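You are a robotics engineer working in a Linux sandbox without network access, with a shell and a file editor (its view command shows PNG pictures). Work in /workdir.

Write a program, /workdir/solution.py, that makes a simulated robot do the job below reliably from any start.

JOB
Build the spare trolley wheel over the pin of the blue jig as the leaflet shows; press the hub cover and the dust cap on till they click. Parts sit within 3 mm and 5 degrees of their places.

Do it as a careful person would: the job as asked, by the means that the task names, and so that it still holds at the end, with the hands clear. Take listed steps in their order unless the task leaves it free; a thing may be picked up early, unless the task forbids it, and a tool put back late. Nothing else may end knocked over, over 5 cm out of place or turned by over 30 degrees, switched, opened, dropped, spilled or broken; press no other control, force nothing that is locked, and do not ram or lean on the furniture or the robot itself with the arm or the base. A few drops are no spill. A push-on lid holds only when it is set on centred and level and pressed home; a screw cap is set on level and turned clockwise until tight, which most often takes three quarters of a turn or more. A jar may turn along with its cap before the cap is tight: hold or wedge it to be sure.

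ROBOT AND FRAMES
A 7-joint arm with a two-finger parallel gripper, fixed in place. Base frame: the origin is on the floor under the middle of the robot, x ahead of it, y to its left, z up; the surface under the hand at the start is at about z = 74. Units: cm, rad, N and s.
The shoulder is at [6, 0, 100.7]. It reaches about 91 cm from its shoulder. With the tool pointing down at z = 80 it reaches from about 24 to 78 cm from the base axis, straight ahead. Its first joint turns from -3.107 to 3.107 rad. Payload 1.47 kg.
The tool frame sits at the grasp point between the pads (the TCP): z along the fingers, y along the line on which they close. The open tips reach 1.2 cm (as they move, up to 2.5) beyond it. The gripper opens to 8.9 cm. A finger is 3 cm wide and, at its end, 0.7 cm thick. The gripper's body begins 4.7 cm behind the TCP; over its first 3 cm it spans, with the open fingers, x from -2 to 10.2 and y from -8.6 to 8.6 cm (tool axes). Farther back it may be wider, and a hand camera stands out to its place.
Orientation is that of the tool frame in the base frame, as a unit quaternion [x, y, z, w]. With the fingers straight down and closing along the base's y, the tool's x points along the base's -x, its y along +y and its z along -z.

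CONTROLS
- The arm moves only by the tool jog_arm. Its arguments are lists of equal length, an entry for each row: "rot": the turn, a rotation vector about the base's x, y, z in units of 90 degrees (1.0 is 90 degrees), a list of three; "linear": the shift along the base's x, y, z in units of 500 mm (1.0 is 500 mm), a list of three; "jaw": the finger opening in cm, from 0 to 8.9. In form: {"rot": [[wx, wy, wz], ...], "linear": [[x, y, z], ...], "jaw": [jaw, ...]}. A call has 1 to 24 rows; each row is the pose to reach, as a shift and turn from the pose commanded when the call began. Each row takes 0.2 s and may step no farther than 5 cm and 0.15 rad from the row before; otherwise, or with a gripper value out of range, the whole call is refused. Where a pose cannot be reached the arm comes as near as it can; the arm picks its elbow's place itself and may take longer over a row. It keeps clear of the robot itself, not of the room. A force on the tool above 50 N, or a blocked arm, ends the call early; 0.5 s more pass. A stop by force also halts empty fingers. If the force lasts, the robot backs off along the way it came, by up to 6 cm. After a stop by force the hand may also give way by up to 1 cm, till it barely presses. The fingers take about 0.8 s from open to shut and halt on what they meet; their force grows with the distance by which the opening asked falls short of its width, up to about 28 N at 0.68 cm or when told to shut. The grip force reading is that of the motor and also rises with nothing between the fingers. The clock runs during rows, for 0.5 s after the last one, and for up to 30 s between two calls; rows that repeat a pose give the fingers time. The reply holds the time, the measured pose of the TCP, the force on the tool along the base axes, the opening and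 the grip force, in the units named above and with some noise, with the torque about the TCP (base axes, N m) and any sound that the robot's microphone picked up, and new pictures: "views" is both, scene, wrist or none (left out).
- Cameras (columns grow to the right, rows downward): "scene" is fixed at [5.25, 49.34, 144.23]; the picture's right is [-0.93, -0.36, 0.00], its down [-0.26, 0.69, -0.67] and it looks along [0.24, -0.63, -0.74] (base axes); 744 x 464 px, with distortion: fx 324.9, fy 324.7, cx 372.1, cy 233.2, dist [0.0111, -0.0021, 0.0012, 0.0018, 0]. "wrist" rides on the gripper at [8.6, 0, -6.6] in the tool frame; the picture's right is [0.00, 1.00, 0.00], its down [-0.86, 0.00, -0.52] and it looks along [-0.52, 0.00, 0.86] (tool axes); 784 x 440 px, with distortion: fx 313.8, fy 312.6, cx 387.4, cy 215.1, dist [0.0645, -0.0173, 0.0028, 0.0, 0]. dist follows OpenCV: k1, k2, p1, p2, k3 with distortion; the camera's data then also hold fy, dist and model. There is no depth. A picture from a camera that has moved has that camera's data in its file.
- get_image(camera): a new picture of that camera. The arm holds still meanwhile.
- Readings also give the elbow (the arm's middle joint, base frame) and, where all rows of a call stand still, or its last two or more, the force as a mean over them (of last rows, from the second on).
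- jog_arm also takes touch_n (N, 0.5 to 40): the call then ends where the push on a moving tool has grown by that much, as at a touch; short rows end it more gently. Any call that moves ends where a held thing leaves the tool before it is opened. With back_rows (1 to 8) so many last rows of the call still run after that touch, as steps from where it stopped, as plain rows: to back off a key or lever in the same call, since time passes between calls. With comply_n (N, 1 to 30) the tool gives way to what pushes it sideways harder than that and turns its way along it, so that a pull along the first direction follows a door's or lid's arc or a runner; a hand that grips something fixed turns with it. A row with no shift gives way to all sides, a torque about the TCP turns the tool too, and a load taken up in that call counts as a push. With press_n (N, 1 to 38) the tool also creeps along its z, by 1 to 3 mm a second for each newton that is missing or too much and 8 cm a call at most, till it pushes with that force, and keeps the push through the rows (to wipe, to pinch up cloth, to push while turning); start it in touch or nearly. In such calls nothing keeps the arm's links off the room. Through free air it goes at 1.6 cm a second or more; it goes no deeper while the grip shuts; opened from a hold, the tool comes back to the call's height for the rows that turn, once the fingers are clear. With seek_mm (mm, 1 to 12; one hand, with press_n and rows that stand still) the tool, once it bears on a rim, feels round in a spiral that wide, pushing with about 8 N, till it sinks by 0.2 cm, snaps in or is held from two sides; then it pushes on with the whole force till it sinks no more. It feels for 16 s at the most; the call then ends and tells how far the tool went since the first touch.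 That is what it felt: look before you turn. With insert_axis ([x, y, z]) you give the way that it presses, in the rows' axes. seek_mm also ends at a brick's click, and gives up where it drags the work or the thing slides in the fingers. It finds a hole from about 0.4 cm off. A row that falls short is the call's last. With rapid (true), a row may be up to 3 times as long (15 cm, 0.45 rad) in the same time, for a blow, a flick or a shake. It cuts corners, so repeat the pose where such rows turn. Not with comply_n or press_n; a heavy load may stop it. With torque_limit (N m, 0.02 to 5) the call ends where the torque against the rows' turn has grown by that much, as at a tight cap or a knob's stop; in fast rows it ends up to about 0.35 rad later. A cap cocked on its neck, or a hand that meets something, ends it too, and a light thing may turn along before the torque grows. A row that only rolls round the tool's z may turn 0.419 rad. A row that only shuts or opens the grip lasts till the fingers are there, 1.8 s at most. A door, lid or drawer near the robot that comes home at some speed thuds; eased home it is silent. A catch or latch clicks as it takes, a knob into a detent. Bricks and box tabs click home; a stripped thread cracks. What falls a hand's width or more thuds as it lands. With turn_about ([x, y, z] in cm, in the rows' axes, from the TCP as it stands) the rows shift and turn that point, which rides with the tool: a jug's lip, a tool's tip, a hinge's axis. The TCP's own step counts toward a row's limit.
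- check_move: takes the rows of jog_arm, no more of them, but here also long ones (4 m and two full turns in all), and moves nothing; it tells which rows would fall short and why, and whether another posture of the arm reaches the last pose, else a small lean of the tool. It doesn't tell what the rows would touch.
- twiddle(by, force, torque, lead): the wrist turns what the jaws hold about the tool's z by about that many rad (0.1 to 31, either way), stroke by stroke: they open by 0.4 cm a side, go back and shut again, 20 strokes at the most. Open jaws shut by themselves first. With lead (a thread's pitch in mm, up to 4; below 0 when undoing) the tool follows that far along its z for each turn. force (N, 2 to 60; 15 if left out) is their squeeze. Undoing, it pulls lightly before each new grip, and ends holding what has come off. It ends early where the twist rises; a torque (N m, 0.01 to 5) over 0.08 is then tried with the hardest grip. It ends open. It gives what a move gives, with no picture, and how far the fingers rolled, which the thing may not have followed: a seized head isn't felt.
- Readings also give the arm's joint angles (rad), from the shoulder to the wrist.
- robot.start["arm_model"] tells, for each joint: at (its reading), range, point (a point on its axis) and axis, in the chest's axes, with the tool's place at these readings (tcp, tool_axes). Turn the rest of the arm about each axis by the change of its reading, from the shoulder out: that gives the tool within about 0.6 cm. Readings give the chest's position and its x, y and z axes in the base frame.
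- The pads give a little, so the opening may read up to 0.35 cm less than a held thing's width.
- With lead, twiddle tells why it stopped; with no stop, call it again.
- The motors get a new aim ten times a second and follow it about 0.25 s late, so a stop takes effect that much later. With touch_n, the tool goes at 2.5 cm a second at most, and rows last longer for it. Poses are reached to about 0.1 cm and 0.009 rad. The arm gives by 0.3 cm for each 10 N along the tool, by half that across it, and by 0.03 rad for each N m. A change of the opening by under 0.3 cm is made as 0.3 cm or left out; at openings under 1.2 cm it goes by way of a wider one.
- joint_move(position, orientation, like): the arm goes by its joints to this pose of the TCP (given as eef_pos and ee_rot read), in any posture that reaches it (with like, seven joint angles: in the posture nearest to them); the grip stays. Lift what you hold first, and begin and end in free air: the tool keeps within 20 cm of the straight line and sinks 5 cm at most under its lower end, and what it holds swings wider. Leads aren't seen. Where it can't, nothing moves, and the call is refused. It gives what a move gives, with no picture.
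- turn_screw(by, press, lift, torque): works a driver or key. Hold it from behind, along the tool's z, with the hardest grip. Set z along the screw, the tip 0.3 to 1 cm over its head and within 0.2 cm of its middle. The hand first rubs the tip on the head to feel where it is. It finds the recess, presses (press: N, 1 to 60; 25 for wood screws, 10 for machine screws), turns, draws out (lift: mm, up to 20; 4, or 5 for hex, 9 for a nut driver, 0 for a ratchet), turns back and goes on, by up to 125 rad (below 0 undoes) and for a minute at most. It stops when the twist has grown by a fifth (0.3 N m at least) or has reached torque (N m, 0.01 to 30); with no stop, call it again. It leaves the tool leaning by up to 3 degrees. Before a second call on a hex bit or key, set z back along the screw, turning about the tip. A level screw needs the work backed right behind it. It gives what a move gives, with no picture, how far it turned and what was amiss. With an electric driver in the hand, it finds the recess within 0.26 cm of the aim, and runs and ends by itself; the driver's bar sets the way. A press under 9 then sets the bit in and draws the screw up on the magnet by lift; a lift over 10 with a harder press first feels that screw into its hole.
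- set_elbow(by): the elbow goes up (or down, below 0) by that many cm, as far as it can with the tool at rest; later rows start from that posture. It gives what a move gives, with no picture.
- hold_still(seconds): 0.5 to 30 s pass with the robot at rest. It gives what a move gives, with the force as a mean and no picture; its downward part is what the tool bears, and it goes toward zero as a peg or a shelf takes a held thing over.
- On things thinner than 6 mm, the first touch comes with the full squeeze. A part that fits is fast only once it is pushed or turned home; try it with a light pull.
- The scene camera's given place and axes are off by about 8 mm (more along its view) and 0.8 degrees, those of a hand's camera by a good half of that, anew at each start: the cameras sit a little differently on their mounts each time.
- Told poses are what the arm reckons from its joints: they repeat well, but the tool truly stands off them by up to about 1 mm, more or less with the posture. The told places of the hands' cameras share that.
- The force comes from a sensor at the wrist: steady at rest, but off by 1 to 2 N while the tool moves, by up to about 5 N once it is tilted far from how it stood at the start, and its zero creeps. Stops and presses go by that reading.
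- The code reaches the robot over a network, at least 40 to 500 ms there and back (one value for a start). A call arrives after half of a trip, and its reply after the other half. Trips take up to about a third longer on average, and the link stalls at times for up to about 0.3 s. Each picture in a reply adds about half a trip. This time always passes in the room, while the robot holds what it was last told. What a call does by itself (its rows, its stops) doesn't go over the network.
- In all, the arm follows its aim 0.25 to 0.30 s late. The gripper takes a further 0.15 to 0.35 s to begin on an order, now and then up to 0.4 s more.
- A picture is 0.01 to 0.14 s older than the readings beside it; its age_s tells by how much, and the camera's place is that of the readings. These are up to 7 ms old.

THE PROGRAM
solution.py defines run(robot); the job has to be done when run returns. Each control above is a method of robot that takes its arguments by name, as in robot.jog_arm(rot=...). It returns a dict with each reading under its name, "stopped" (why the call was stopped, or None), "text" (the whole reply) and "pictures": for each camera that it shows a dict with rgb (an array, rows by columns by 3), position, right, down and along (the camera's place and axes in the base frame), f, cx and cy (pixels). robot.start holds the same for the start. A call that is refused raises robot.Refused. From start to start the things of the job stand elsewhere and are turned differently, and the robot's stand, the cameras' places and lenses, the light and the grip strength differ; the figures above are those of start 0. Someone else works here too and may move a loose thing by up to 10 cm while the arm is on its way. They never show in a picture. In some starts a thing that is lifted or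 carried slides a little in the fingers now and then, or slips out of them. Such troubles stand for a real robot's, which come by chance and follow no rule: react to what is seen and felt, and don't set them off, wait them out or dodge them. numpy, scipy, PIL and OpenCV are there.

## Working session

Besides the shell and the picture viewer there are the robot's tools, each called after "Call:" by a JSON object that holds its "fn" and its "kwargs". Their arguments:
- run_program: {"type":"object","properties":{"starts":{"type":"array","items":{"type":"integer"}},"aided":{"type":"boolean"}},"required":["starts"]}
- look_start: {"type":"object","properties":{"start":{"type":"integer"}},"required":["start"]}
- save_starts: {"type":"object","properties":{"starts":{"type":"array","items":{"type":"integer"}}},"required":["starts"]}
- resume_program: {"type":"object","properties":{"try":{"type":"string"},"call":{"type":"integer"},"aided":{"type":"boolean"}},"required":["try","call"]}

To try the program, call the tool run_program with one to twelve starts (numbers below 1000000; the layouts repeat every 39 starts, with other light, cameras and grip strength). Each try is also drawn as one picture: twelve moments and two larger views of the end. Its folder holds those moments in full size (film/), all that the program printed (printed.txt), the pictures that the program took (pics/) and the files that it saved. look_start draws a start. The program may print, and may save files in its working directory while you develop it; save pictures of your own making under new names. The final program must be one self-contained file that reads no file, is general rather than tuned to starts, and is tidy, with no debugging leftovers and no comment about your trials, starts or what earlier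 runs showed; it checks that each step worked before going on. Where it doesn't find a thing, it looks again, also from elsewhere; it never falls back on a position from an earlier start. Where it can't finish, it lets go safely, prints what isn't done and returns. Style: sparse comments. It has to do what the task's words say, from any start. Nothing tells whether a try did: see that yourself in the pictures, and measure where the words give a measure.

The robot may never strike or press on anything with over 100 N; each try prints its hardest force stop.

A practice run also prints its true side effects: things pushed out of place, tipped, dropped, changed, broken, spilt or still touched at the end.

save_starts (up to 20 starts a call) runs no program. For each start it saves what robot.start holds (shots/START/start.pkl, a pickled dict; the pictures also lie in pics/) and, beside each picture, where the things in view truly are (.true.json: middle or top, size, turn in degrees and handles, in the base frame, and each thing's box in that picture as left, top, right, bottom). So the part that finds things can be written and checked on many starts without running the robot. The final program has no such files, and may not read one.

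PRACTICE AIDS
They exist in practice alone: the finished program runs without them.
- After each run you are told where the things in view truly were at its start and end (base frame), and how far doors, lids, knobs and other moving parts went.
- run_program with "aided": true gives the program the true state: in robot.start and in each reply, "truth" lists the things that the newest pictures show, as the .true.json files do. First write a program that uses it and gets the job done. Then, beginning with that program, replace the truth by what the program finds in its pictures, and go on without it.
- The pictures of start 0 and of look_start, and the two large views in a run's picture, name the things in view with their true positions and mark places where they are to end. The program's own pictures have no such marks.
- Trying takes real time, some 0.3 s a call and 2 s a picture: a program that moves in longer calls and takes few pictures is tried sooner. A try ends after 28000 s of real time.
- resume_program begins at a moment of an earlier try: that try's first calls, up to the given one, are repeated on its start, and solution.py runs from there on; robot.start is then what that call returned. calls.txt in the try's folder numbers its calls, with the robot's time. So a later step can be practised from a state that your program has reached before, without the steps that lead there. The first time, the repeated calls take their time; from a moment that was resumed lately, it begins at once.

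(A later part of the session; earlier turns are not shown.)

Call:
{"fn": "run_program", "kwargs": {"starts": [210,214,215], "aided": true}}

```text
start 210: the program ran to its end; ended at 382 s after 135 calls; force stops 0; side effects: none; picture: runs/029_start210/film.png
truly, at the start (base frame, cm): axle sleeve middle [66.7, 8.6, 77.7], turned -85.0 degrees; ball bearing middle [60.3, 16.0, 74.5], turned 144.0 degrees; spacer tube middle [70.1, 23.3, 75.3], turned 158.0 degrees; hub dish middle [57.2, 46.4, 75.5], turned 40.0 degrees; wheel tyre middle [39.0, 27.0, 75.2], turned -29.0 degrees; ball bearing middle [68.7, -3.0, 74.5], turned 165.0 degrees; hub cover middle [46.6, 9.5, 75.3], turned -163.0 degrees; dust cap middle [57.6, 0.5, 74.6], turned -96.0 degrees; cable carton middle [44.5, -5.8, 74.8], turned -93.0 degrees; flat brown box left back ear middle [47.0, -13.8, 74.1], turned to 0.0 degrees (shut 90.0, open 0.0); flat brown box left lid wing middle [56.0, -14.9, 74.1], turned to 0.0 degrees (shut 90.0, open 0.0); flat brown box left side middle [37.8, -13.8, 74.1], turned to 0.0 degrees (shut 90.0, open 0.0); ink carton middle [31.0, -5.6, 74.9], turned -86.0 degrees; flat brown box back wall middle [47.0, -26.0, 74.1], turned to -0.0 degrees (shut 90.0, open 0.0); flat brown box left front ear middle [28.6, -13.8, 74.1], turned to -0.0 degrees (shut 90.0, open 0.0); flat brown box lid middle [55.7, -26.0, 74.1], turned to -0.0 degrees (shut 90.0, open 0.0)
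truly, at the end (base frame, cm): axle sleeve middle [66.7, 8.6, 77.7], turned -85.0 degrees; ball bearing middle [60.3, 16.0, 74.5], turned 144.0 degrees; spacer tube middle [70.1, 23.3, 75.3], turned 158.0 degrees; hub dish middle [63.9, 33.7, 75.5], turned 18.0 degrees; wheel tyre middle [39.0, 27.1, 75.2], turned -29.0 degrees; ball bearing middle [68.7, -3.0, 74.5], turned 165.0 degrees; hub cover middle [39.8, -2.2, 76.2], turned 142.0 degrees; dust cap middle [43.0, 42.8, 74.6], turned 15.0 degrees; cable carton middle [44.5, -5.8, 74.8], turned -93.0 degrees; ink carton middle [31.0, -5.6, 74.9], turned -86.0 degrees; flat brown box left side middle [37.8, -13.8, 74.1], turned to 0.0 degrees (shut 90.0, open 0.0); flat brown box left back ear middle [47.0, -13.8, 74.1], turned to 0.0 degrees (shut 90.0, open 0.0); flat brown box left front ear middle [28.6, -13.8, 74.1], turned to -0.0 degrees (shut 90.0, open 0.0); flat brown box left lid wing middle [56.0, -14.9, 74.1], turned to 0.0 degrees (shut 90.0, open 0.0); flat brown box middle [37.8, -26.0, 74.1], turned -90.0 degrees; flat brown box back wall middle [47.0, -26.0, 74.1], turned to -0.0 degrees (shut 90.0, open 0.0)
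truly, parts that move: flat brown box left back ear turns from 90 (shut) to 0 (open) degrees: 0 at the start, 0 to 0 on the way, 0 at the end; flat brown box left lid wing turns from 90 (shut) to 0 (open) degrees: 0 at the start, 0 to 0 on the way, 0 at the end; flat brown box left side turns from 90 (shut) to 0 (open) degrees: 0 at the start, 0 to 0 on the way, 0 at the end; flat brown box back wall turns from 90 (shut) to 0 (open) degrees: -0 at the start, -0 to -0 on the way, -0 at the end; flat brown box left front ear turns from 90 (shut) to 0 (open) degrees: -0 at the start, -0 to -0 on the way, -0 at the end; flat brown box lid turns from 90 (shut) to 0 (open) degrees: -0 at the start, -0 to -0 on the way, -0 at the end; flat brown box lid flap turns from 90 (shut) to 0 (open) degrees: 0 at the start, 0 to 0 on the way, 0 at the end
cap 1 upturned cap [40.64 46.2  73.91] ax [ 1.6 -0.6] m 0.68 ('TRUE', ([40.6, 46.2, 74.6], 180, 123.0))
cap 2 cap [43.02 42.74 73.92] ax [0.1 1.1] m 0.82 ('TRUE', ([43.0, 42.8, 74.6], 0, 15.0))
dish 1 dish [63.98 33.64 73.99] ax [-0.   0.1] m 0.68 ('TRUE', ([63.9, 33.7, 75.5], 0, 18.0))
cover 3 cover [40.   -2.46 75.  ] ax [-7.  10.2] m 0.65 ('TRUE', ([39.8, -2.2, 76.2], 13, 142.0))

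start 214: the program ran to its end; ended at 227 s after 95 calls; force stops 0; side effects: none; picture: runs/029_start214/film.png
truly, at the start (base frame, cm): axle sleeve middle [76.5, 8.2, 77.7], turned -96.0 degrees; ball bearing middle [77.9, 44.6, 74.5], turned 11.0 degrees; spacer tube middle [70.5, 20.5, 75.3], turned 19.0 degrees; hub dish middle [72.0, 34.1, 75.5], turned 81.0 degrees; wheel tyre middle [47.6, 42.2, 75.2], turned -12.0 degrees; ball bearing middle [59.3, 19.0, 74.5], turned -125.0 degrees; hub cover middle [53.0, 4.0, 75.3], turned 134.0 degrees; dust cap middle [66.0, 2.9, 74.6], turned 165.0 degrees
truly, at the end (base frame, cm): axle sleeve middle [76.5, 8.2, 77.7], turned -96.0 degrees; spacer tube middle [70.5, 20.5, 75.3], turned 19.0 degrees; hub dish middle [46.7, 20.1, 75.5], turned 71.0 degrees; wheel tyre middle [47.6, 42.2, 75.2], turned -12.0 degrees; ball bearing middle [59.3, 19.0, 74.5], turned -125.0 degrees; hub cover middle [53.1, 4.0, 75.3], turned 135.0 degrees; dust cap middle [66.2, 4.3, 74.6], turned -111.0 degrees; ink carton middle [41.0, -10.6, 74.9], turned -86.0 degrees; cable carton middle [54.5, -10.8, 74.8], turned -93.0 degrees; flat brown box left side middle [47.8, -18.8, 74.1], turned to 0.0 degrees (shut 90.0, open 0.0); flat brown box left front ear middle [38.6, -18.8, 74.1], turned to -0.0 degrees (shut 90.0, open 0.0); flat brown box left back ear middle [57.0, -18.8, 74.1], turned to 0.0 degrees (shut 90.0, open 0.0); flat brown box left lid wing middle [66.0, -19.9, 74.1], turned to 0.0 degrees (shut 90.0, open 0.0); flat brown box middle [47.8, -31.0, 74.1], turned -90.0 degrees; flat brown box front wall middle [38.7, -31.0, 74.1], turned to -0.0 degrees (shut 90.0, open 0.0);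 flat brown box back wall middle [57.0, -31.0, 74.1], turned to -0.0 degrees (shut 90.0, open 0.0)
truly, parts that move: flat brown box left back ear turns from 90 (shut) to 0 (open) degrees: 0 at the start, 0 to 0 on the way, 0 at the end; flat brown box left lid wing turns from 90 (shut) to 0 (open) degrees: 0 at the start, 0 to 0 on the way, 0 at the end; flat brown box left side turns from 90 (shut) to 0 (open) degrees: 0 at the start, 0 to 0 on the way, 0 at the end; flat brown box left front ear turns from 90 (shut) to 0 (open) degrees: -0 at the start, -0 to -0 on the way, -0 at the end; flat brown box lid turns from 90 (shut) to 0 (open) degrees: -0 at the start, -0 to -0 on the way, -0 at the end; flat brown box lid flap turns from 90 (shut) to 0 (open) degrees: 0 at the start, 0 to 0 on the way, 0 at the end; flat brown box back wall turns from 90 (shut) to 0 (open) degrees: -0 at the start, -0 to -0 on the way, -0 at the end; flat brown box front wall turns from 90 (shut) to 0 (open) degrees: -0 at the start, -0 to -0 on the way, -0 at the end
cap 1 cap [66.27  4.38 74.01] ax [ 0.8 -0.3] m 0.78 ('TRUE', ([66.2, 4.3, 74.6], 0, -111.0))
dish 1 dish [46.79 20.16 74.07] ax [-0.1  0.1] m 0.81 ('TRUE', ([46.7, 20.1, 75.5], 0, 71.0))
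cover 1 cover [53.17  4.07 74.06] ax [-0.2  0.2] m 0.69 ('TRUE', ([53.1, 4.0, 75.3], 0, 135.0))

start 215: the program ran to its end; ended at 425 s after 160 calls; force stops 0; side effects: none; picture: runs/029_start215/film.png
truly, at the start (base frame, cm): axle sleeve middle [62.6, -51.7, 77.7], turned -171.0 degrees; ball bearing middle [38.2, -48.5, 74.5], turned 122.0 degrees; spacer tube middle [57.6, -41.7, 75.3], turned -142.0 degrees; hub dish middle [71.8, -19.9, 75.5], turned -84.0 degrees; wheel tyre middle [50.9, -27.3, 75.2], turned -17.0 degrees; ball bearing middle [52.2, -45.6, 74.5], turned 162.0 degrees; hub cover middle [34.1, -35.5, 75.3], turned 42.0 degrees; dust cap middle [45.2, -61.7, 74.6], turned -114.0 degrees; ink carton middle [18.0, -40.0, 74.9], turned -131.0 degrees; flat brown box left front ear middle [10.4, -44.1, 74.1], turned to -0.0 degrees (shut 90.0, open 0.0); flat brown box left side middle [17.0, -50.7, 74.1], turned to 0.0 degrees (shut 90.0, open 0.0); cable carton middle [27.4, -49.7, 74.8], turned -138.0 degrees; flat brown box inner wall middle [-2.1, -48.8, 74.1], turned to -0.0 degrees (shut 90.0, open 0.0); flat brown box wall top middle [-0.1, -50.8, 74.1], turned to -0.0 degrees (shut 90.0, open 0.0); flat brown box front wall middle [1.9, -52.8, 74.1], turned to -0.0 degrees (shut 90.0, open 0.0); flat brown box left back ear middle [23.4, -57.1, 74.1], turned to 0.0 degrees (shut 90.0, open 0.0)
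truly, at the end (base frame, cm): 
truly, parts that move: flat brown box left front ear turns from 90 (shut) to 0 (open) degrees: -0 at the start, -0 to -0 on the way, -0 at the end; flat brown box left side turns from 90 (shut) to 0 (open) degrees: 0 at the start, 0 to 0 on the way, 0 at the end; flat brown box inner wall turns from 90 (shut) to 0 (open) degrees: -0 at the start, -0 to -0 on the way, -0 at the end; flat brown box wall top turns from 90 (shut) to 0 (open) degrees: -0 at the start, -0 to -0 on the way, -0 at the end; flat brown box front wall turns from 90 (shut) to 0 (open) degrees: -0 at the start, -0 to -0 on the way, -0 at the end; flat brown box left back ear turns from 90 (shut) to 0 (open) degrees: 0 at the start, 0 to 0 on the way, 0 at the end; flat brown box left lid wing turns from 90 (shut) to 0 (open) degrees: 0 at the start, 0 to 0 on the way, 0 at the end; flat brown box lid flap turns from 90 (shut) to 0 (open) degrees: 0 at the start, 0 to 0 on the way, 0 at the end
cap 1 upturned cap [ 50.56 -58.41  73.97] ax [-0.7 -0.5] m 0.70 ('TRUE', ([50.5, -58.4, 74.6], 180, -59.0))
cap 3 upturned cap [ 59.06 -23.57  74.03] ax [0. 0.] m 0.65 ('TRUE', ([59.1, -23.6, 74.6], 180, -72.0))
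cap 3 upturned cap [ 58.3  -12.16  73.98] ax [-0.7 -0.9] m 0.66 ('TRUE', ([58.3, -12.2, 74.6], 180, -72.0))
dish 1 dish [ 63.72 -23.62  73.94] ax [0. 0.] m 0.83 ('TRUE', ([63.7, -23.6, 75.5], 0, -85.0))
cover 1 upturned cover [ 26.32 -34.44  74.  ] ax [-0. -0.] m 0.78
```

```bash
cd /workdir && ls && cat build.sh && wc -l src/* && cat src/d_job.py
```

```text
__pycache__
ba0.py
build.sh
cal0.npy
devlib.py
e1.py
e10.py
e11.py
e12.py
e13.py
e14.py
e15.py
e16.py
e17.py
e18.py
e19.py
e2.py
e20.py
e21.py
e22.py
e23.py
e24.py
e25.py
e3.py
e4.py
e5.py
e6.py
e7.py
e8.py
e9.py
ev.py
ev2.py
jigs.py
kin.py
layouts.pkl
lg.sh
pfit.py
pics
pr.py
prof.py
runs
shots
sm.py
sol_v1.py
sol_v2.py
sol_v3.py
sol_v4.py
solution.py
src
src_v2
src_v4
start0
t.py
tmp
tr.py
vis0.py
x1.py
x2.py
x3.py
x4.py
x5.py
x6.py
x7.py
x8.py
#!/bin/bash
# usage: build.sh [final | extra.py]
cd /workdir
if [ "$1" = final ]; then cat src/[a-x]_*.py | grep -v '#DEV$' > solution.py
else cat src/[a-y]_*.py $1 > solution.py; fi
python -m py_compile solution.py
  336 src/a_vision.py
  171 src/b_find.py
   82 src/c_arm.py
  506 src/d_job.py
   28 src/y_dev.py
 1123 total


PIN_TIP = TABLE + HEIGHT['jig']
# A part whose underside is higher above the jig's plate than this still rests on the sleeve's end.
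PERCHED = HEIGHT['sleeve'] - 0.35
# The leaflet's order: each part with its seat above the jig's plate.
STEPS = [('sleeve', 0), ('bearing', 0), ('spacer', 1.0), ('dish', 0), ('tyre', 0.7), ('cover', 2.03), ('bearing', 3.61), ('cap', 3.65)]
CLICKS = ('cover', 'cap')
# Width between the pads, height of the fingers' lowest corner, rise of their end allowed at the part, shift sideways.
GRIP = {'sleeve': (1.2, 2.6, 0.9, 0), 'bearing': (3.2, 0.17, 0.1, 0), 'spacer': (1.8, 0.6, 0.6, 0), 'dish': (4.0, 1.2, 0.6, 0),
        'tyre': (1.75, 1.35, 0.1, 5.28), 'cover': (4.4, 1.72, 0.1, 0), 'cap': (5.07, 0.2, 0.2, 0),
        'upturned dish': (3.76, 2.6, 0.05, 0), 'upturned cover': (0.5, 1.6, 0.1, 4.25), 'upturned cap': (5.07, 0.2, 0.2, 0)}
# For pressing a part home: the opening, the height of the face that the finger tips bear on, and the most force.
PRESS = {'bearing': (1.7, 1.0, 38), 'dish': (2.4, 3.0, 30), 'tyre': (OPEN, 2.46, 30), 'cover': (5.2, 1.58, 42), 'cap': (2.4, 1.32, 42)}
# Views of the jig for the camera's calibration: the tool's turn, and its place from the jig in its own axes.
CALIBRATION = [(0, (0, 0, -24)), (0, (-7, 0, -11)), (-1.3, (0, 0, -11)), (0, (-2, 10, -11)), (0, (-2, -10, -11)),
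               (1.3, (0, 0, -11)), (0, (4, 0, -11))]


class Stuck(Exception):
    pass


def clearance(place, axes, opening, points):
    """Least distance from the hand to these points."""
    q, half, tip = (points - place) @ axes, opening / 2, tip_reach(opening)
    q[:, 1] = abs(q[:, 1])
    boxes = [((-1.5, half, -5), (1.5, half + 0.7, tip)), ((-1.5, half, -5), (1.5, half + 1.3, tip - 1.9)),
             ((-1.7, 0, -5), (1.7, half + 2.9, tip - 4.3)), ((-1.7, 0, -5), (1.7, half + 4.5, tip - 5.6)),
             ((-2, 0, -20), (10.2, 8.6, -4.7)), ((-4.5, 0, -30), (4.5, 4.5, -7.7))]
    return min(np.linalg.norm(q - np.clip(q, low, high), axis=1).min() for low, high in boxes)


def grip_place(part, axes, side):
    width, low, rise, shift = GRIP[part.kind]
    if part.lying:
        end = part.middle + part.axis * np.sign(part.axis[:2] @ axes[:2, 0]) * (HEIGHT[part.kind] / 2 - 0.4)
        return end + UP * (0.17 - RADIUS[part.kind]) - axes @ [1.5, 0, tip_reach(width)]
    slope = abs(axes[:, 0] @ part.axis)
    inset = min(1.5, rise / (slope + 1e-6))
    return part.base + part.axis * (low + inset * slope) - axes @ [inset - 1.5, side * shift, tip_reach(width)]


def grip_choices(part, tries, needed_lean):
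    """Ways to hold the tool to a part, each with a cost that changes from try to try."""
    bearing = bearing_of(part.middle)
    if part.lying:
        # Leaning back here lets the hand stand the tube up without getting down to the table.
        for way in (part.axis, -part.axis):
            spin = np.angle((way[0] + 1j * way[1]) * np.exp(-1j * bearing))
            for lean in (-0.45, -0.35, -0.25, -0.15):
                cost = lean + 3 * way[2] + (0.1, 0.1, -0.2)[tries % 3] * abs(spin)
                yield cost, attitude(bearing + np.clip(spin, -2.9, 2.9), lean), 1
        return
    liked_spin = (0, 0, 0.9, 0.9, -0.9, -0.9)[tries % 6]
    if part.kind in UPTURNED.values():
        liked_spin, needed_lean = 1.4 * (-1) ** tries, 1.0
    tipped = turn(unit(np.cross(UP, part.axis)) * part.tilt)
    for spin in np.arange(-11, 12) * 0.2 if part.tilt > 0.3 else np.arange(-8, 9) * 0.2:
        for lean in np.arange(0, max(0.8, needed_lean) + 0.01, 0.05):
            axes = tipped @ attitude(bearing + spin, lean)
            cost = lean + 2 * max(0, needed_lean - lean) + 0.1 * abs(spin - liked_spin)
            cost += 3 * max(0, -axes[2, 0] - 0.15) + max(0, abs(axes[2, 1]) - 0.3) + 9 * max(0, axes[2, 2] + 0.53)
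            for side in (1, -1) if GRIP[part.kind][3] else (1,):
                yield cost, axes, side


class Job:
    def __init__(self, robot):
        self.arm = Arm(robot)
        self.stack, self.loose, self.tops, self.undone = [], [], [], []
        self.held, self.fall, self.spin, self.tries = None, None, 0.0, 0

    @property
    def pin(self):
        return self.stack[0].base

    @property
    def outward(self):
        return unit((self.pin - SHOULDER) * [1, 1, 0])

    @property
    def guard(self):
        """Once things are not where they were, the empty hand moves so that a touch stops it."""
        return {'touch_n': 10} if self.tries else {}

    def travel(self, place, axes, above=PIN_TIP + 6, **options):
        """Up, across and down."""
        arm = self.arm
        level = max(above, min(arm.place[2], place[2]))
        way = [(np.r_[arm.place[:2], max(level, arm.place[2])], arm.axes), (np.r_[place[:2], max(level, place[2])], axes), (place, axes)]
        return all(arm.go(p, a, **options) for p, a in way if np.linalg.norm(p - arm.place) + np.linalg.norm(a - arm.axes) > 1e-3)

    def rise(self, height=PIN_TIP + 5):
        for _ in range(3):
            if self.arm.place[2] < height - 0.1:
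                self.arm.go(np.r_[self.arm.place[:2], height], step=1.5)

    def overview(self, bearing, distance=57, height=31):
        place = np.array([SHOULDER[0] + distance * np.cos(bearing), distance * np.sin(bearing), TABLE + height])
        if self.arm.swung:
            self.travel(place, attitude(bearing, 0.5))
        if self.arm.twisted or not self.arm.swung:
            self.arm.swing(place, attitude(bearing, 0.5))
        return self.arm.look()

    def find_jig(self):
        arm = self.arm
        for bearing in (0.3, -0.25, 0.8, -0.8, 0.05, 1.3, -1.3):
            jig = TopView(self.overview(bearing)).spots('jig')[0]
            log('jig', show(jig))  #DEV
            if jig.match < 0.3:
                continue
            views = [self.overview(bearing_of(jig.base))]
            for spin, offset in CALIBRATION:
                axes = attitude(bearing_of(jig.base) + spin)
                arm.go(jig.base + axes @ offset, axes)
                views.append(arm.look())
            correction, jig = calibrate(views, jig)
            log('cal', correction * [1, 1, 1, 100, 100, 100], show(jig))  #DEV
            if jig.match > 0.7:
                arm.correction, self.stack = correction, [jig]
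                return
        raise Stuck('the blue jig was not found')

    def spots(self, top, kind):
        found = top.spots(kind)
        if self.tries and kind in TUBES:
            found += top.lying_spots(kind)
        if self.tries and kind in UPTURNED:
            found += [Body(kind, spot.base, match=spot.match) for spot in top.spots(UPTURNED[kind])]
        return [spot for spot in found if spot.match > 0.2 and (1 if spot.lying else 3) < flat_distance(spot.middle, self.pin) < 45
                and flat_distance(spot.middle, SHOULDER) < 90]

    def survey(self, kinds, looks):
        """Lists where loose parts of these kinds seem to lie."""
        self.tops = [TopView(self.overview(bearing_of(self.pin) + spin, distance)) for spin, distance in looks]
        found = [spot for top in self.tops for kind in kinds for spot in self.spots(top, kind)]
        self.loose = [part for part in self.loose if part.kind not in kinds]
        for part in sorted(found, key=lambda part: -part.match):
            if all(flat_distance(part.middle, other.middle) > (3 if other.kind == part.kind else 2) for other in self.loose):
                self.loose.append(part)
        log('loose', *[f'{p.kind} {p.base[:2].round()} {p.match:.2f};' for p in self.loose])  #DEV

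    def neighbours(self, part):
        return [other for other in self.loose if other.match > 0.4 and flat_distance(other.middle, part.middle) > 2]

    def plan_grip(self, part):
        """The way to hold the tool that is in reach, keeps clear of the other things and leans least."""
        points = np.vstack([body.outline(part.base + UP * 9)[0] for body in self.stack + self.neighbours(part)])
        # Leaning adds reach, and lifts the camera off the leaflet behind the jig.
        lean = max((flat_distance(part.base, SHOULDER) - 66) / 30, min(((part.base - self.pin) @ self.outward - 13) / 20, 0.35))
        options = []
        for cost, axes, side in grip_choices(part, self.tries, lean):
            place = grip_place(part, axes, side)
            cost += max(0, 1.5 - spare_reach(place, axes))
            cost += max(0, 1.2 - clearance(place, axes, GRIP[part.kind][0] + 1.6, points))
            options.append((cost, axes, side))
        return min(options, key=lambda option: option[0])[1:]

    def close_look(self, guess):
        """Looks for the part from just above where it should be."""
        too_far = max(0, (guess.middle - self.pin) @ self.outward - 20)
        upright = Body(guess.kind, np.r_[guess.middle[:2], guess.base[2]] - too_far * self.outward)
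        axes, side = self.plan_grip(upright)
        self.arm.jaw = OPEN
        self.travel(grip_place(upright, axes, side) + UP * 10, axes, **self.guard)
        view, found = self.arm.look(), []
        for spot in self.spots(TopView(view), guess.kind):
            part = locate(view, spot, 0.4, self.stack)
            if self.tries and guess.kind not in TUBES:
                askew = locate_askew(view, spot, self.stack)
                part = askew if askew.match > max(part.match + 0.15, 0.4) else part
                part = either_way(part, lambda kind: locate(view, Body(kind, spot.base), 0.6, self.stack))
            log('close', round(spot.match, 2), show(part))  #DEV
            doubt = max(0, 1 - spot.match - part.match)
            if part.match > 0.25 and doubt < 0.28:
                found.append((flat_distance(part.middle, guess.middle) + 40 * doubt, part))
        part = min(found, key=lambda option: option[0])[1] if found else None
        if part and part.lying:
            self.arm.go(self.arm.place + axes[:, 1] * 8 * (-1) ** self.tries, **self.guard)
            part = locate_fallen([view, self.arm.look()], part, self.stack)
            log('fallen', show(part), part.middle, round(np.degrees(part.tilt)), truth(self.arm, part.kind, part))  #DEV
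        return part

    def look_round(self, kind, point):
        """Looks for a flat part where it fell."""
        self.arm.jaw = OPEN
        views = [self.overview(bearing_of(point) + spin, flat_distance(point, SHOULDER) - 6, 18) for spin in (0.03, -0.15)]
        find = lambda kind: locate_dropped(views, kind, np.r_[point[:2], TABLE])
        part = either_way(find(kind), find)
        log('dropped', show(part), part.middle, round(np.degrees(part.tilt)), truth(self.arm, kind, part))  #DEV
        return part if part.match > 0.3 else None

    def seek(self, kind):
        fall, self.fall = self.fall, None
        part = self.look_round(kind, fall) if fall is not None and kind not in TUBES else None
        if part:
            return part
        for looks in ((), ((-0.3, 57), (0.3, 57)), ((0, 42), (-0.55, 50), (0.55, 50)), ((-0.15, 64), (0.15, 64))):
            if looks:
                self.survey([kind], looks)
            guesses = [part for part in self.loose if part.kind == kind and (self.tries or part.match > 0.3)]
            for guess in sorted(guesses, key=lambda part: -part.match)[:3]:
                self.loose.remove(guess)
                part = self.close_look(guess)
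                if part:
                    return part
            self.tries += 1
        raise Stuck(f'the {kind} was not found')

    def pick(self, part):
        """Grips the part and lifts it. Tells whether it came along."""
        arm, (width, low, _, shift) = self.arm, GRIP[part.kind]
        axes, side = self.plan_grip(part)
        hover = UP * 5 if part.lying else part.axis * (HEIGHT[part.kind] - low + 1.5 + min(part.tilt, 0.3) * RADIUS[part.kind])
        arm.jaw = width + 1.6
        if not self.travel(grip_place(part, axes, side) + hover, axes, **self.guard):
            return False
        part = locate(arm.look(), part, 0.5, self.stack, lean=0.05 if part.tilt > 0.01 else 1e-4)
        log('hover', show(part), 'lean %.2f' % np.arcsin(axes[2, 0]), truth(arm, part.kind, part))  #DEV
        place = grip_place(part, axes, side)
        if part.match < 0.22 or not arm.go(place + hover):
            return False
        arm.go(place, step=0.4, touch_n=6)
        if np.linalg.norm(arm.place - place) > (0.25 if part.lying else 0.5):
            arm.go(place + hover, step=1.5)
            return False
        arm.grip(0)
        if abs(arm.width - width) > 0.4:
            return False
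        # The pads centre the part and set it square to their closing line.
        held = part.moved(arm.told[1].T, -arm.told[1].T @ arm.told[0])
        axis = unit(held.axis * [1, 0, 1]) * (np.sign(held.axis[0]) if part.lying else 1)
        self.held = Body(part.kind, held.middle * [1, 0, 1] + [0, side * shift, 0] - axis * HEIGHT[part.kind] / 2, axis)
        arm.go(arm.place + UP * 2, step=0.7)
        self.spin = 0.0
        if part.lying and self.holds():
            # The hand has to lie nearly flat to stand the tube up; pointing across keeps the forearm off the table.
            self.spin = -np.copysign(1.2, bearing_of(self.pin))
            self.travel(self.pin + UP * 20, attitude(bearing_of(self.pin)))
        return self.holds()

    def holds(self):
        return self.held is not None and abs(self.arm.width - GRIP[self.held.kind][0]) < 0.5

    def carried(self):
        return self.held.moved(self.arm.told[1], self.arm.told[0])

    def let_go(self):
        self.held = None
        self.arm.grip(self.arm.width + 1.2)
        self.rise()
        if self.arm.twisted:
            self.overview(bearing_of(self.pin))

    def pose_for(self, point, spin=0.0):
        """The tool pose that stands the held part upright on point."""
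        held = self.held
        axes = attitude(bearing_of(self.pin) + self.spin + spin, np.arctan2(held.axis[0], -held.axis[2]))
        axes = turn(np.cross(axes @ held.axis, UP)) @ axes
        return point - axes @ held.base, axes

    def sight(self):
        """Holds the part upright beside the pin and measures how it sits in the fingers."""
        back = self.outward * (min(RADIUS[self.held.kind], 4) + 1)
        place, axes = self.pose_for(np.r_[self.pin[:2], PIN_TIP + 2] - back)
        if not (self.travel(place, axes, place[2]) and self.holds()):
            return False
        view = self.arm.look()
        guess = self.held.moved(view.tool_axes, view.tool)
        seen = locate(view, guess, 0.4, lean=0.02) if self.spin else locate_held(view, guess)
        log('sight', show(guess), '|', show(seen), seen.middle, truth(self.arm, seen.kind, seen))  #DEV
        self.held = seen.moved(view.tool_axes.T, -view.tool_axes.T @ view.tool)
        return seen.match > 0.25 or seen.kind in TUBES or self.tries > 2

    def work_down(self, pose, level_now, seat, limit, turn_above, click=False):
        """Pushes down step by step; against resistance the hand circles, and above that level it also turns."""
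        arm, clicks = self.arm, self.arm.clicks
        zero = arm.rest()[2]
        arm.go(*pose(seat - 0.3, 0), step=0.25, touch_n=3)
        aim = lowest = level_now()
        spin = force = drag = idle = 0
        wanted = limit if click else 8
        for count in range(70):
            stuck = level_now() > lowest - 0.06
            drag = drag if stuck else force
            if arm.clicks > clicks if click else level_now() < seat + 0.15 and force > min(drag + 3, 0.8 * limit):
                return True
            idle = idle + 1 if stuck and force > 0.8 * limit else 0
            wanted = min(limit, wanted + 2.5 * (stuck and force > wanted - 4))
            lowest = min(lowest, level_now())
            if idle > 6 or lowest < seat - 0.9 or 'blocked' in str(arm.reply['stopped']):
                return False
            drop = np.clip((wanted - force) / 25, -0.3, 0.35)
            turning = (0.09 if count % 28 < 14 else -0.09) * (force > 4 and lowest > turn_above)
            radius = 0.05 * idle + 0.07 * (force > 4)
            poses = []
            for k in (0.2, 0.4, 0.6, 0.8, 1, 1, 1) if radius else (0.5, 1, 1, 1):
                place, axes = pose(aim - k * drop, spin + k * turning)
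                phase = 2.5 * np.pi * k + count
                poses.append((place - 0.015 * force * self.outward + radius * (k < 1) * np.array([np.cos(phase), np.sin(phase), 0]), axes))
            arm.rows(poses)
            aim, spin, force = aim - drop, spin + turning, arm.force[2] - zero
            if arm.reply['stopped']:
                aim = level_now()
        return False

    def insert(self, seat):
        """Brings the held part down over the pin and lets it go there. Tells whether that worked."""
        arm = self.arm
        level_now = lambda: self.carried().base[2] - PLATE
        pose = lambda level, spin=0: self.pose_for(np.r_[aim, PLATE + level], spin)
        clear, threaded = PIN_TIP - PLATE + 2, HEIGHT['sleeve'] + 0.3
        for offset in (0, 0, 0.25, -0.25):
            if not self.sight():
                return False
            aim = target = (self.pin + offset * self.outward)[:2]
            arm.go(*pose(clear))
            if arm.go(*pose(threaded), step=0.3, touch_n=3.5):
                for _ in range(3):
                    miss = target - self.carried().base[:2]
                    if np.linalg.norm(miss) > 0.035:
                        aim = aim + 0.7 * miss
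                        arm.go(*pose(threaded))
                # A bearing is so close a fit that it binds at some angles.
                for spin in np.arange(7 if self.held.kind == 'bearing' else 1) * 0.12:
                    if spin:
                        log('NOTE turn', round(level_now(), 2))  #DEV
                        arm.rows([pose(threaded, spin - 0.12)] * 2 + [pose(threaded, spin)] * 2)
                    arm.go(*pose(seat - 0.3, spin), step=0.12, touch_n=3.5)
                    if level_now() < PERCHED or not self.holds():
                        break
            log('lowered to', round(level_now(), 2))  #DEV
            if not self.holds():
                return False
            if level_now() < threaded - 0.05:
                if self.held.kind in TUBES and level_now() > seat + 0.1:
                    self.work_down(pose, level_now, seat, 10, 0)
                    log('worked to', round(level_now(), 2))  #DEV
                self.let_go()
                return True
            arm.go(*pose(clear), step=1)
        return False

    def free_spot(self, part, radius=0):
        """The nearest bare place on the table that takes the part, or at least that radius, clear of the wheel."""
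        radius, options = max(radius, RADIUS[part.kind]), []
        for top in self.tops:
            points, room = top.points[::7, ::7], top.room(part)[::7, ::7] - radius
            distance = lambda point: np.linalg.norm(points - point[:2], axis=-1)
            for other in self.neighbours(part) + [Body('tyre', self.pin)]:
                room = np.minimum(room, distance(other.base) - RADIUS[other.kind] - radius)
            cost = distance(part.base) + 20 * np.maximum(3 - room, 0) + 5 * np.maximum(abs(distance(SHOULDER) - 52) - 12, 0)
            cost += 5 * np.maximum(distance(self.pin) - 22, 0)
            best = np.unravel_index(cost.argmin(), cost.shape)
            options.append((cost[best], *points[best]))
        log('spot', np.array(min(options)))  #DEV
        return np.r_[min(options)[1:], TABLE]

    def put_down(self, spot):
        arm = self.arm
        place = arm.place + spot - self.carried().base
        self.travel(place + UP * 10, arm.axes, 0)
        arm.go(place - UP * 0.5, step=0.4, touch_n=3)
        self.let_go()

    def turn_over(self, part):
        """Grips an upturned part leaning one way, and lets it go past its edge leaning the other way."""
        arm = self.arm
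        self.fall = spot = self.free_spot(part, 7)
        if not self.pick(part):
            self.fall = part.middle
            return self.let_go()
        lean = np.arctan2(self.held.axis[0], -self.held.axis[2])
        log('NOTE flip', round(lean, 2), spot)  #DEV
        if lean < 0.85:
            return self.put_down(spot)
        axes = attitude(bearing_of(spot) + np.copysign(1.4, np.cross(spot - SHOULDER, arm.axes[:, 0])[2]), lean - 2.15)
        camera = axes @ [10.2, 0, -4.7]
        place = spot - camera * [0.2, 0.2, 1]
        self.travel(place + UP * 8, axes, PIN_TIP + 9)
        arm.go(place, step=0.7, touch_n=5)
        arm.grip(OPEN)
        self.let_go()

    def make_room(self, kinds, radius):
        """Moves aside the loose parts that lie within radius of the pin."""
        crowds = lambda part, gap: flat_distance(part.base, self.pin) < radius + RADIUS[part.kind] + gap
        for _ in range(6):
            self.survey(kinds, ((0.2, 57), (-0.2, 57)))
            near = [self.close_look(part) for part in self.loose if part.kind in kinds and crowds(part, 1.2)]
            near = [part for part in near if part and crowds(part, 0.8)]
            if not near:
                return
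            log('NOTE room', near[0].kind)  #DEV
            spot = self.free_spot(near[0])
            if self.pick(near[0]):
                self.put_down(spot)
            else:
                self.let_go()

    def inspect(self, kind, seat, spin=0.0):
        """The part as it sits on the pin."""
        self.arm.jaw = OPEN
        self.travel(self.pin + UP * 13, attitude(bearing_of(self.pin) + spin), 0)
        view = self.arm.look()
        guess = Body(kind, np.r_[self.pin[:2], PLATE + seat])
        starts = [guess] + search(view, guess, np.arange(-0.3, 6 - seat, 0.06)[:, None] * UP, self.stack)
        part = best_of(refine([view], start, (0.05, 0.05, 0.3), 0.05, self.stack) for start in starts)
        log('inspect', show(part), 'level', round(part.base[2] - PLATE, 2), truth(self.arm, kind, part))  #DEV
        return part

    def press(self, part, seat):
        """Presses the part on with both finger tips. Tells whether it was felt or heard to go home."""
        arm = self.arm
        jaw, face, limit = PRESS[part.kind]
        above = PLATE + face + tip_reach(jaw)
        pose = lambda level, spin: (np.r_[self.pin[:2], above + level], attitude(bearing_of(self.pin) + spin))
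        level_now = lambda: arm.told[0][2] - above
        arm.jaw = jaw
        arm.go(*pose(level_now(), 0))
        arm.go(*pose(part.base[2] - PLATE + 0.8 + RADIUS[part.kind] * np.sin(part.tilt), 0), step=0.5, touch_n=5)
        done = self.work_down(pose, level_now, seat, limit, PERCHED, part.kind in CLICKS)
        log('pressed', done, round(level_now(), 2), arm.force)  #DEV
        self.rise()
        return done

    def fetch(self, kind, seat):
        """Brings a part of that kind onto the pin. Tells whether it seems to be there."""
        log('STEP', kind, self.tries); checkpoint(self)  #DEV
        part = self.seek(kind)
        if part.kind == kind and self.pick(part) and self.insert(seat):
            return True
        self.loose = [other for other in self.loose if other.kind != kind]
        if part.kind != kind:
            self.turn_over(part)
        elif self.holds():
            self.loose.append(Body(kind, self.free_spot(part)))
            self.put_down(self.loose[-1].base)
        elif self.held:
            self.fall = self.carried().middle
            self.loose.append(Body(kind, np.r_[self.fall[:2], TABLE]))
            log('NOTE SLIP', self.carried().base)  #DEV
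            self.let_go()
            return flat_distance(self.loose[-1].base, self.pin) < 2 and self.inspect(kind, seat).match > 0.45
        else:
            self.let_go()
        return False

    def settle(self, kind, seat):
        """Sees that the part is down on its seat, and helps it there. Tells whether it is on the pin at all."""
        pressed = False
        for spin in (0, 0, 0.7, -0.7, 0.3):
            part = self.inspect(kind, seat, spin)
            seen, gap = part.match > 0.25, part.base[2] - PLATE - seat
            down = seen and part.tilt < 0.15 and -0.4 < gap < (0.4 if pressed or kind in CLICKS else 0.22)
            if (down or not seen) if pressed else (down and kind not in CLICKS):
                return True
            if kind in PRESS and part.tilt < 0.2 and (gap < 0.7 or kind not in CLICKS):
                pressed = self.press(part, seat)
            elif seen:
                log('NOTE regrip')  #DEV
                if not (self.pick(part) and self.insert(seat)):
                    if self.holds():
                        raise Stuck(f'the {kind} could not be set straight')
                    self.let_go()
        if down:
            self.undone.append(f'the {kind} was not heard to click')
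        elif seen:
            raise Stuck(f'the {kind} is not down on its seat')
        return seen

    def build(self):
        self.find_jig()
        self.survey(list(dict(STEPS)), ((0.25, 57), (-0.25, 57)))
        for kind, seat in STEPS:
            self.fall, self.tries = None, 0
            if kind == 'dish':
                self.make_room(['tyre', 'cover', 'bearing', 'cap'], RADIUS['dish'])
            if kind == 'tyre':
                self.make_room(['cover', 'bearing', 'cap'], RADIUS['tyre'])
            while not (self.fetch(kind, seat) and self.settle(kind, seat)):
                self.tries += 1
                if self.tries > 9:
                    raise Stuck(f'the {kind} could not be put on the pin')
            self.stack.append(Body(kind, np.r_[self.pin[:2], PLATE + seat]))

    def withdraw(self):
        if self.holds():
            self.rise()
            self.put_down(self.free_spot(self.carried()))
        self.let_go()
        self.rise(TABLE + 25)


def run(robot):
    robot = Counted(robot)  #DEV
    job = Job(robot)
    for action in (job.build, job.withdraw):
        try:
            action()
        except (Stuck, robot.Refused) as trouble:
            job.undone.append(str(trouble))
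    job.undone += [f'the {kind} is not fitted' for kind, _ in STEPS[max(len(job.stack) - 1, 0):]]
    print('Not done: ' + '; '.join(job.undone) if job.undone else 'The wheel is built.')
```

```bash
cd /workdir && cat src/c_arm.py && cat src/y_dev.py && cat x8.py && cat lg.sh
```

```text
SHOULDER = np.array([6.0, 0.0, 100.7])
OPEN = 8.9


def bearing_of(point):
    return float(np.arctan2(point[1] - SHOULDER[1], point[0] - SHOULDER[0]))


def attitude(yaw, lean=0.0):
    """Tool axes with the camera ahead along yaw and the fingers leaning that way from straight down."""
    return turn([0, 0, yaw]) @ turn([0, -lean, 0]) @ np.diag([1.0, -1.0, -1.0])


def spare_reach(place, axes):
    way = place - 24.67 * axes[:, 2] - SHOULDER
    along = way @ axes[:, 2]
    return 64.9 - np.hypot(along, np.linalg.norm(way - along * axes[:, 2]) - 7.6)


class Arm:
    """Keeps track of the commanded pose, so that moves can be given in the base frame."""

    def __init__(self, robot):
        self.robot, self.jaw, self.clicks, self.swung = robot, OPEN, 0, False
        self.note(robot.start)
        self.place, self.axes = self.told
        picture = robot.start['pictures']['wrist']
        camera = np.array([picture['right'], picture['down'], picture['along']]).T
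        self.mount = self.axes.T @ camera, self.axes.T @ (picture['position'] - self.place)
        self.correction = np.zeros(6)

    def note(self, reply):
        self.reply = reply
        self.told = np.array(reply['eef_pos'], float), Rotation.from_quat(reply['ee_rot']).as_matrix()
        self.force = np.array(reply.get('mean force') or reply['wrist_force'], float)
        self.width = reply['width']
        self.clicks += any(sound in reply['text'].partition('heard')[2] for sound in ('snap', 'click'))
        log('   ', CALLS[0], reply['time'], self.told[0], 'F', self.force, 'w', self.width, *extra(reply), *(['Q', np.array(reply['joint angles']), reply['elbow']] if self.told[1][2, 2] > -0.6 else []))  #DEV

    @property
    def twisted(self):
        """Whether the elbow has gone to the side or the wrist has flipped over."""
        joints = self.reply['joint angles']
        return abs(joints[2]) > 1.2 or abs(joints[4]) > 2.0 or joints[5] < -0.5

    def swing(self, place, axes):
        """Goes by the joints into the posture with the elbow up."""
        self.note(self.robot.joint_move(position=place.tolist(), orientation=Rotation.from_matrix(axes).as_quat().tolist(),
                                        like=[bearing_of(place), 0, 0, 1.8, 0, 1.3, 0]))
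        self.place, self.axes, self.swung = place, axes, True

    def rows(self, poses, **options):
        """Runs up to 24 rows. Tells whether all of them were run."""
        spins = [Rotation.from_matrix(axes @ self.axes.T).as_rotvec() for _, axes in poses]
        self.note(self.robot.jog_arm(rot=[(spin / (np.pi / 2)).tolist() for spin in spins], jaw=[float(self.jaw)] * len(poses),
                                     linear=[((place - self.place) / 50).tolist() for place, _ in poses], **options))
        done = not self.reply['stopped'] and 'out of reach' not in self.reply['text']
        self.place, self.axes = poses[-1] if done else self.told
        return done

    def go(self, place, axes=None, step=3.0, **options):
        """Moves in a straight line, step cm a row. Tells whether it got there."""
        axes = self.axes if axes is None else axes
        spin = Rotation.from_matrix(axes @ self.axes.T).as_rotvec()
        count = int(max(np.linalg.norm(place - self.place) / step, np.linalg.norm(spin) / 0.12)) + 1
        poses = [(self.place + k * (place - self.place), turn(k * spin) @ self.axes) for k in np.arange(1, count + 1) / count]
        return all(self.rows(poses[i:i + 24], **options) for i in range(0, count, 24))

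    def grip(self, jaw):
        self.jaw = np.clip(jaw, 0, OPEN)
        self.rows([(self.place, self.axes)])

    def rest(self):
        self.note(self.robot.hold_still(seconds=0.5))
        return self.force

    def look(self):
        reply = self.robot.get_image(camera='wrist')
        keep(reply, self)  #DEV
        return View(reply['pictures']['wrist'], self.mount, self.correction, self.width)


import pickle  #DEV
np.set_printoptions(precision=2, suppress=True, linewidth=200)  #DEV
LOG = open('log.txt', 'w')  #DEV
SHOTS = [0]  #DEV
def log(*a, **k): print(*a, **k, file=LOG, flush=True)  #DEV
def extra(r): return [l for l in r['text'].split('\n') if not l.startswith(('chest', 'elbow', 'joints allow', 'joint angles', 'ee_rot', 'time', 'eef', 'wrist', 'width', 'grip', 'mean', 'stops so'))]  #DEV
def keep(reply, arm):  #DEV
    d = dict(reply); d['state'] = {k: v for k, v in arm.reply.items() if k != 'pictures'}; d['cal'] = arm.correction; d['mount'] = arm.mount  #DEV
    pickle.dump(d, open('v%03d.pkl' % SHOTS[0], 'wb')); log('  picture', SHOTS[0]); SHOTS[0] += 1; arm.truth = reply.get('truth')  #DEV
def show(b): return f'{b.kind} {b.base} ax {np.degrees(b.axis[:2]).round(1)} m {b.match:.2f}'  #DEV
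def truth(arm, kind, near=None):  #DEV
    kind = kind.split()[-1]  #DEV
    t = [(t['centre'], t['tilt'], t['yaw']) for t in arm.truth or [] if t['name'].endswith(kind) or t['name'].startswith(kind)]  #DEV
    return ('TRUE', *(sorted(t, key=lambda t: np.linalg.norm(t[0] - near.middle))[:1] if near else t)) if t else ''  #DEV
CALLS = [0]  #DEV
class Counted:  #DEV
    def __init__(s, r): s.r = r; s.start = r.start; s.Refused = r.Refused  #DEV
    def __getattr__(s, n):  #DEV
        def f(**k): CALLS[0] += 1; return getattr(s.r, n)(**k)  #DEV
        return f  #DEV
def checkpoint(job):  #DEV
    a = job.arm; P = lambda L: [(b.kind, b.base, b.axis, b.match) for b in L]  #DEV
    pickle.dump(dict(arm={k: v for k, v in a.__dict__.items() if k != 'robot'}, stack=P(job.stack), loose=P(job.loose)), open('state%03d.pkl' % CALLS[0], 'wb'))  #DEV
def revive(robot, path):  #DEV
    d = pickle.load(open(path, 'rb')); arm = Arm.__new__(Arm); arm.__dict__.update(d['arm']); arm.robot = Counted(robot); CALLS[0] = int(path[-7:-4])  #DEV
    job = Job.__new__(Job); job.arm = arm; job.stack = [Body(*b) for b in d['stack']]; job.loose = [Body(*b) for b in d['loose']]; job.tops, job.undone, job.held, job.fall, job.spin, job.tries = [], [], None, None, 0.0, 0; return job  #DEV

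def flip_upright(job, kind):
    """experiment: turn an upright part upside down"""
    job.survey([kind], ((0.25, 57), (-0.25, 57)))
    part = job.seek(kind)
    global grip_choices
    old = grip_choices
    grip_choices = lambda p, t, n: ((c + 0.1 * abs(np.cross(unit((p.base - SHOULDER) * [1, 1, 0]), unit(a[:, 0] * [1, 1, 0]))[2] - 1) * 3, a, s) for c, a, s in old(p, t, 1.0))
    job.turn_over(part)
    grip_choices = old

def run(robot):
    job = Job(Counted(robot))
    job.find_jig()
    job.survey(list(dict(STEPS)), ((0.25, 57), (-0.25, 57)))
    for kind in ('cap', 'dish', 'cover'):
        job.tries = 0
        log('STEP', kind, 0)
        flip_upright(job, kind)
        for job.tries in (1, 2, 3):
            try:
                part = job.seek(kind)
            except Stuck as e:
                print(e); break
            t = truth(job.arm, kind, part)
            print(kind, job.tries, show(part), t)
            if part.kind == kind or (kind == 'cover' and not DO_COVER): break
            job.turn_over(part)
        job.fall = None
DO_COVER = False
#!/bin/bash
# condensed log
grep -vE "^ +[0-9]+ [0-9.]+ \[.*w [0-9.]+$|^  picture|force on the tool changed" runs/$1/log.txt | sed 's/; the commanded pose.*//; s/ax \[-\?0\. \+-\?0\.\] //g; s/  */ /g' | cut -c1-260
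```

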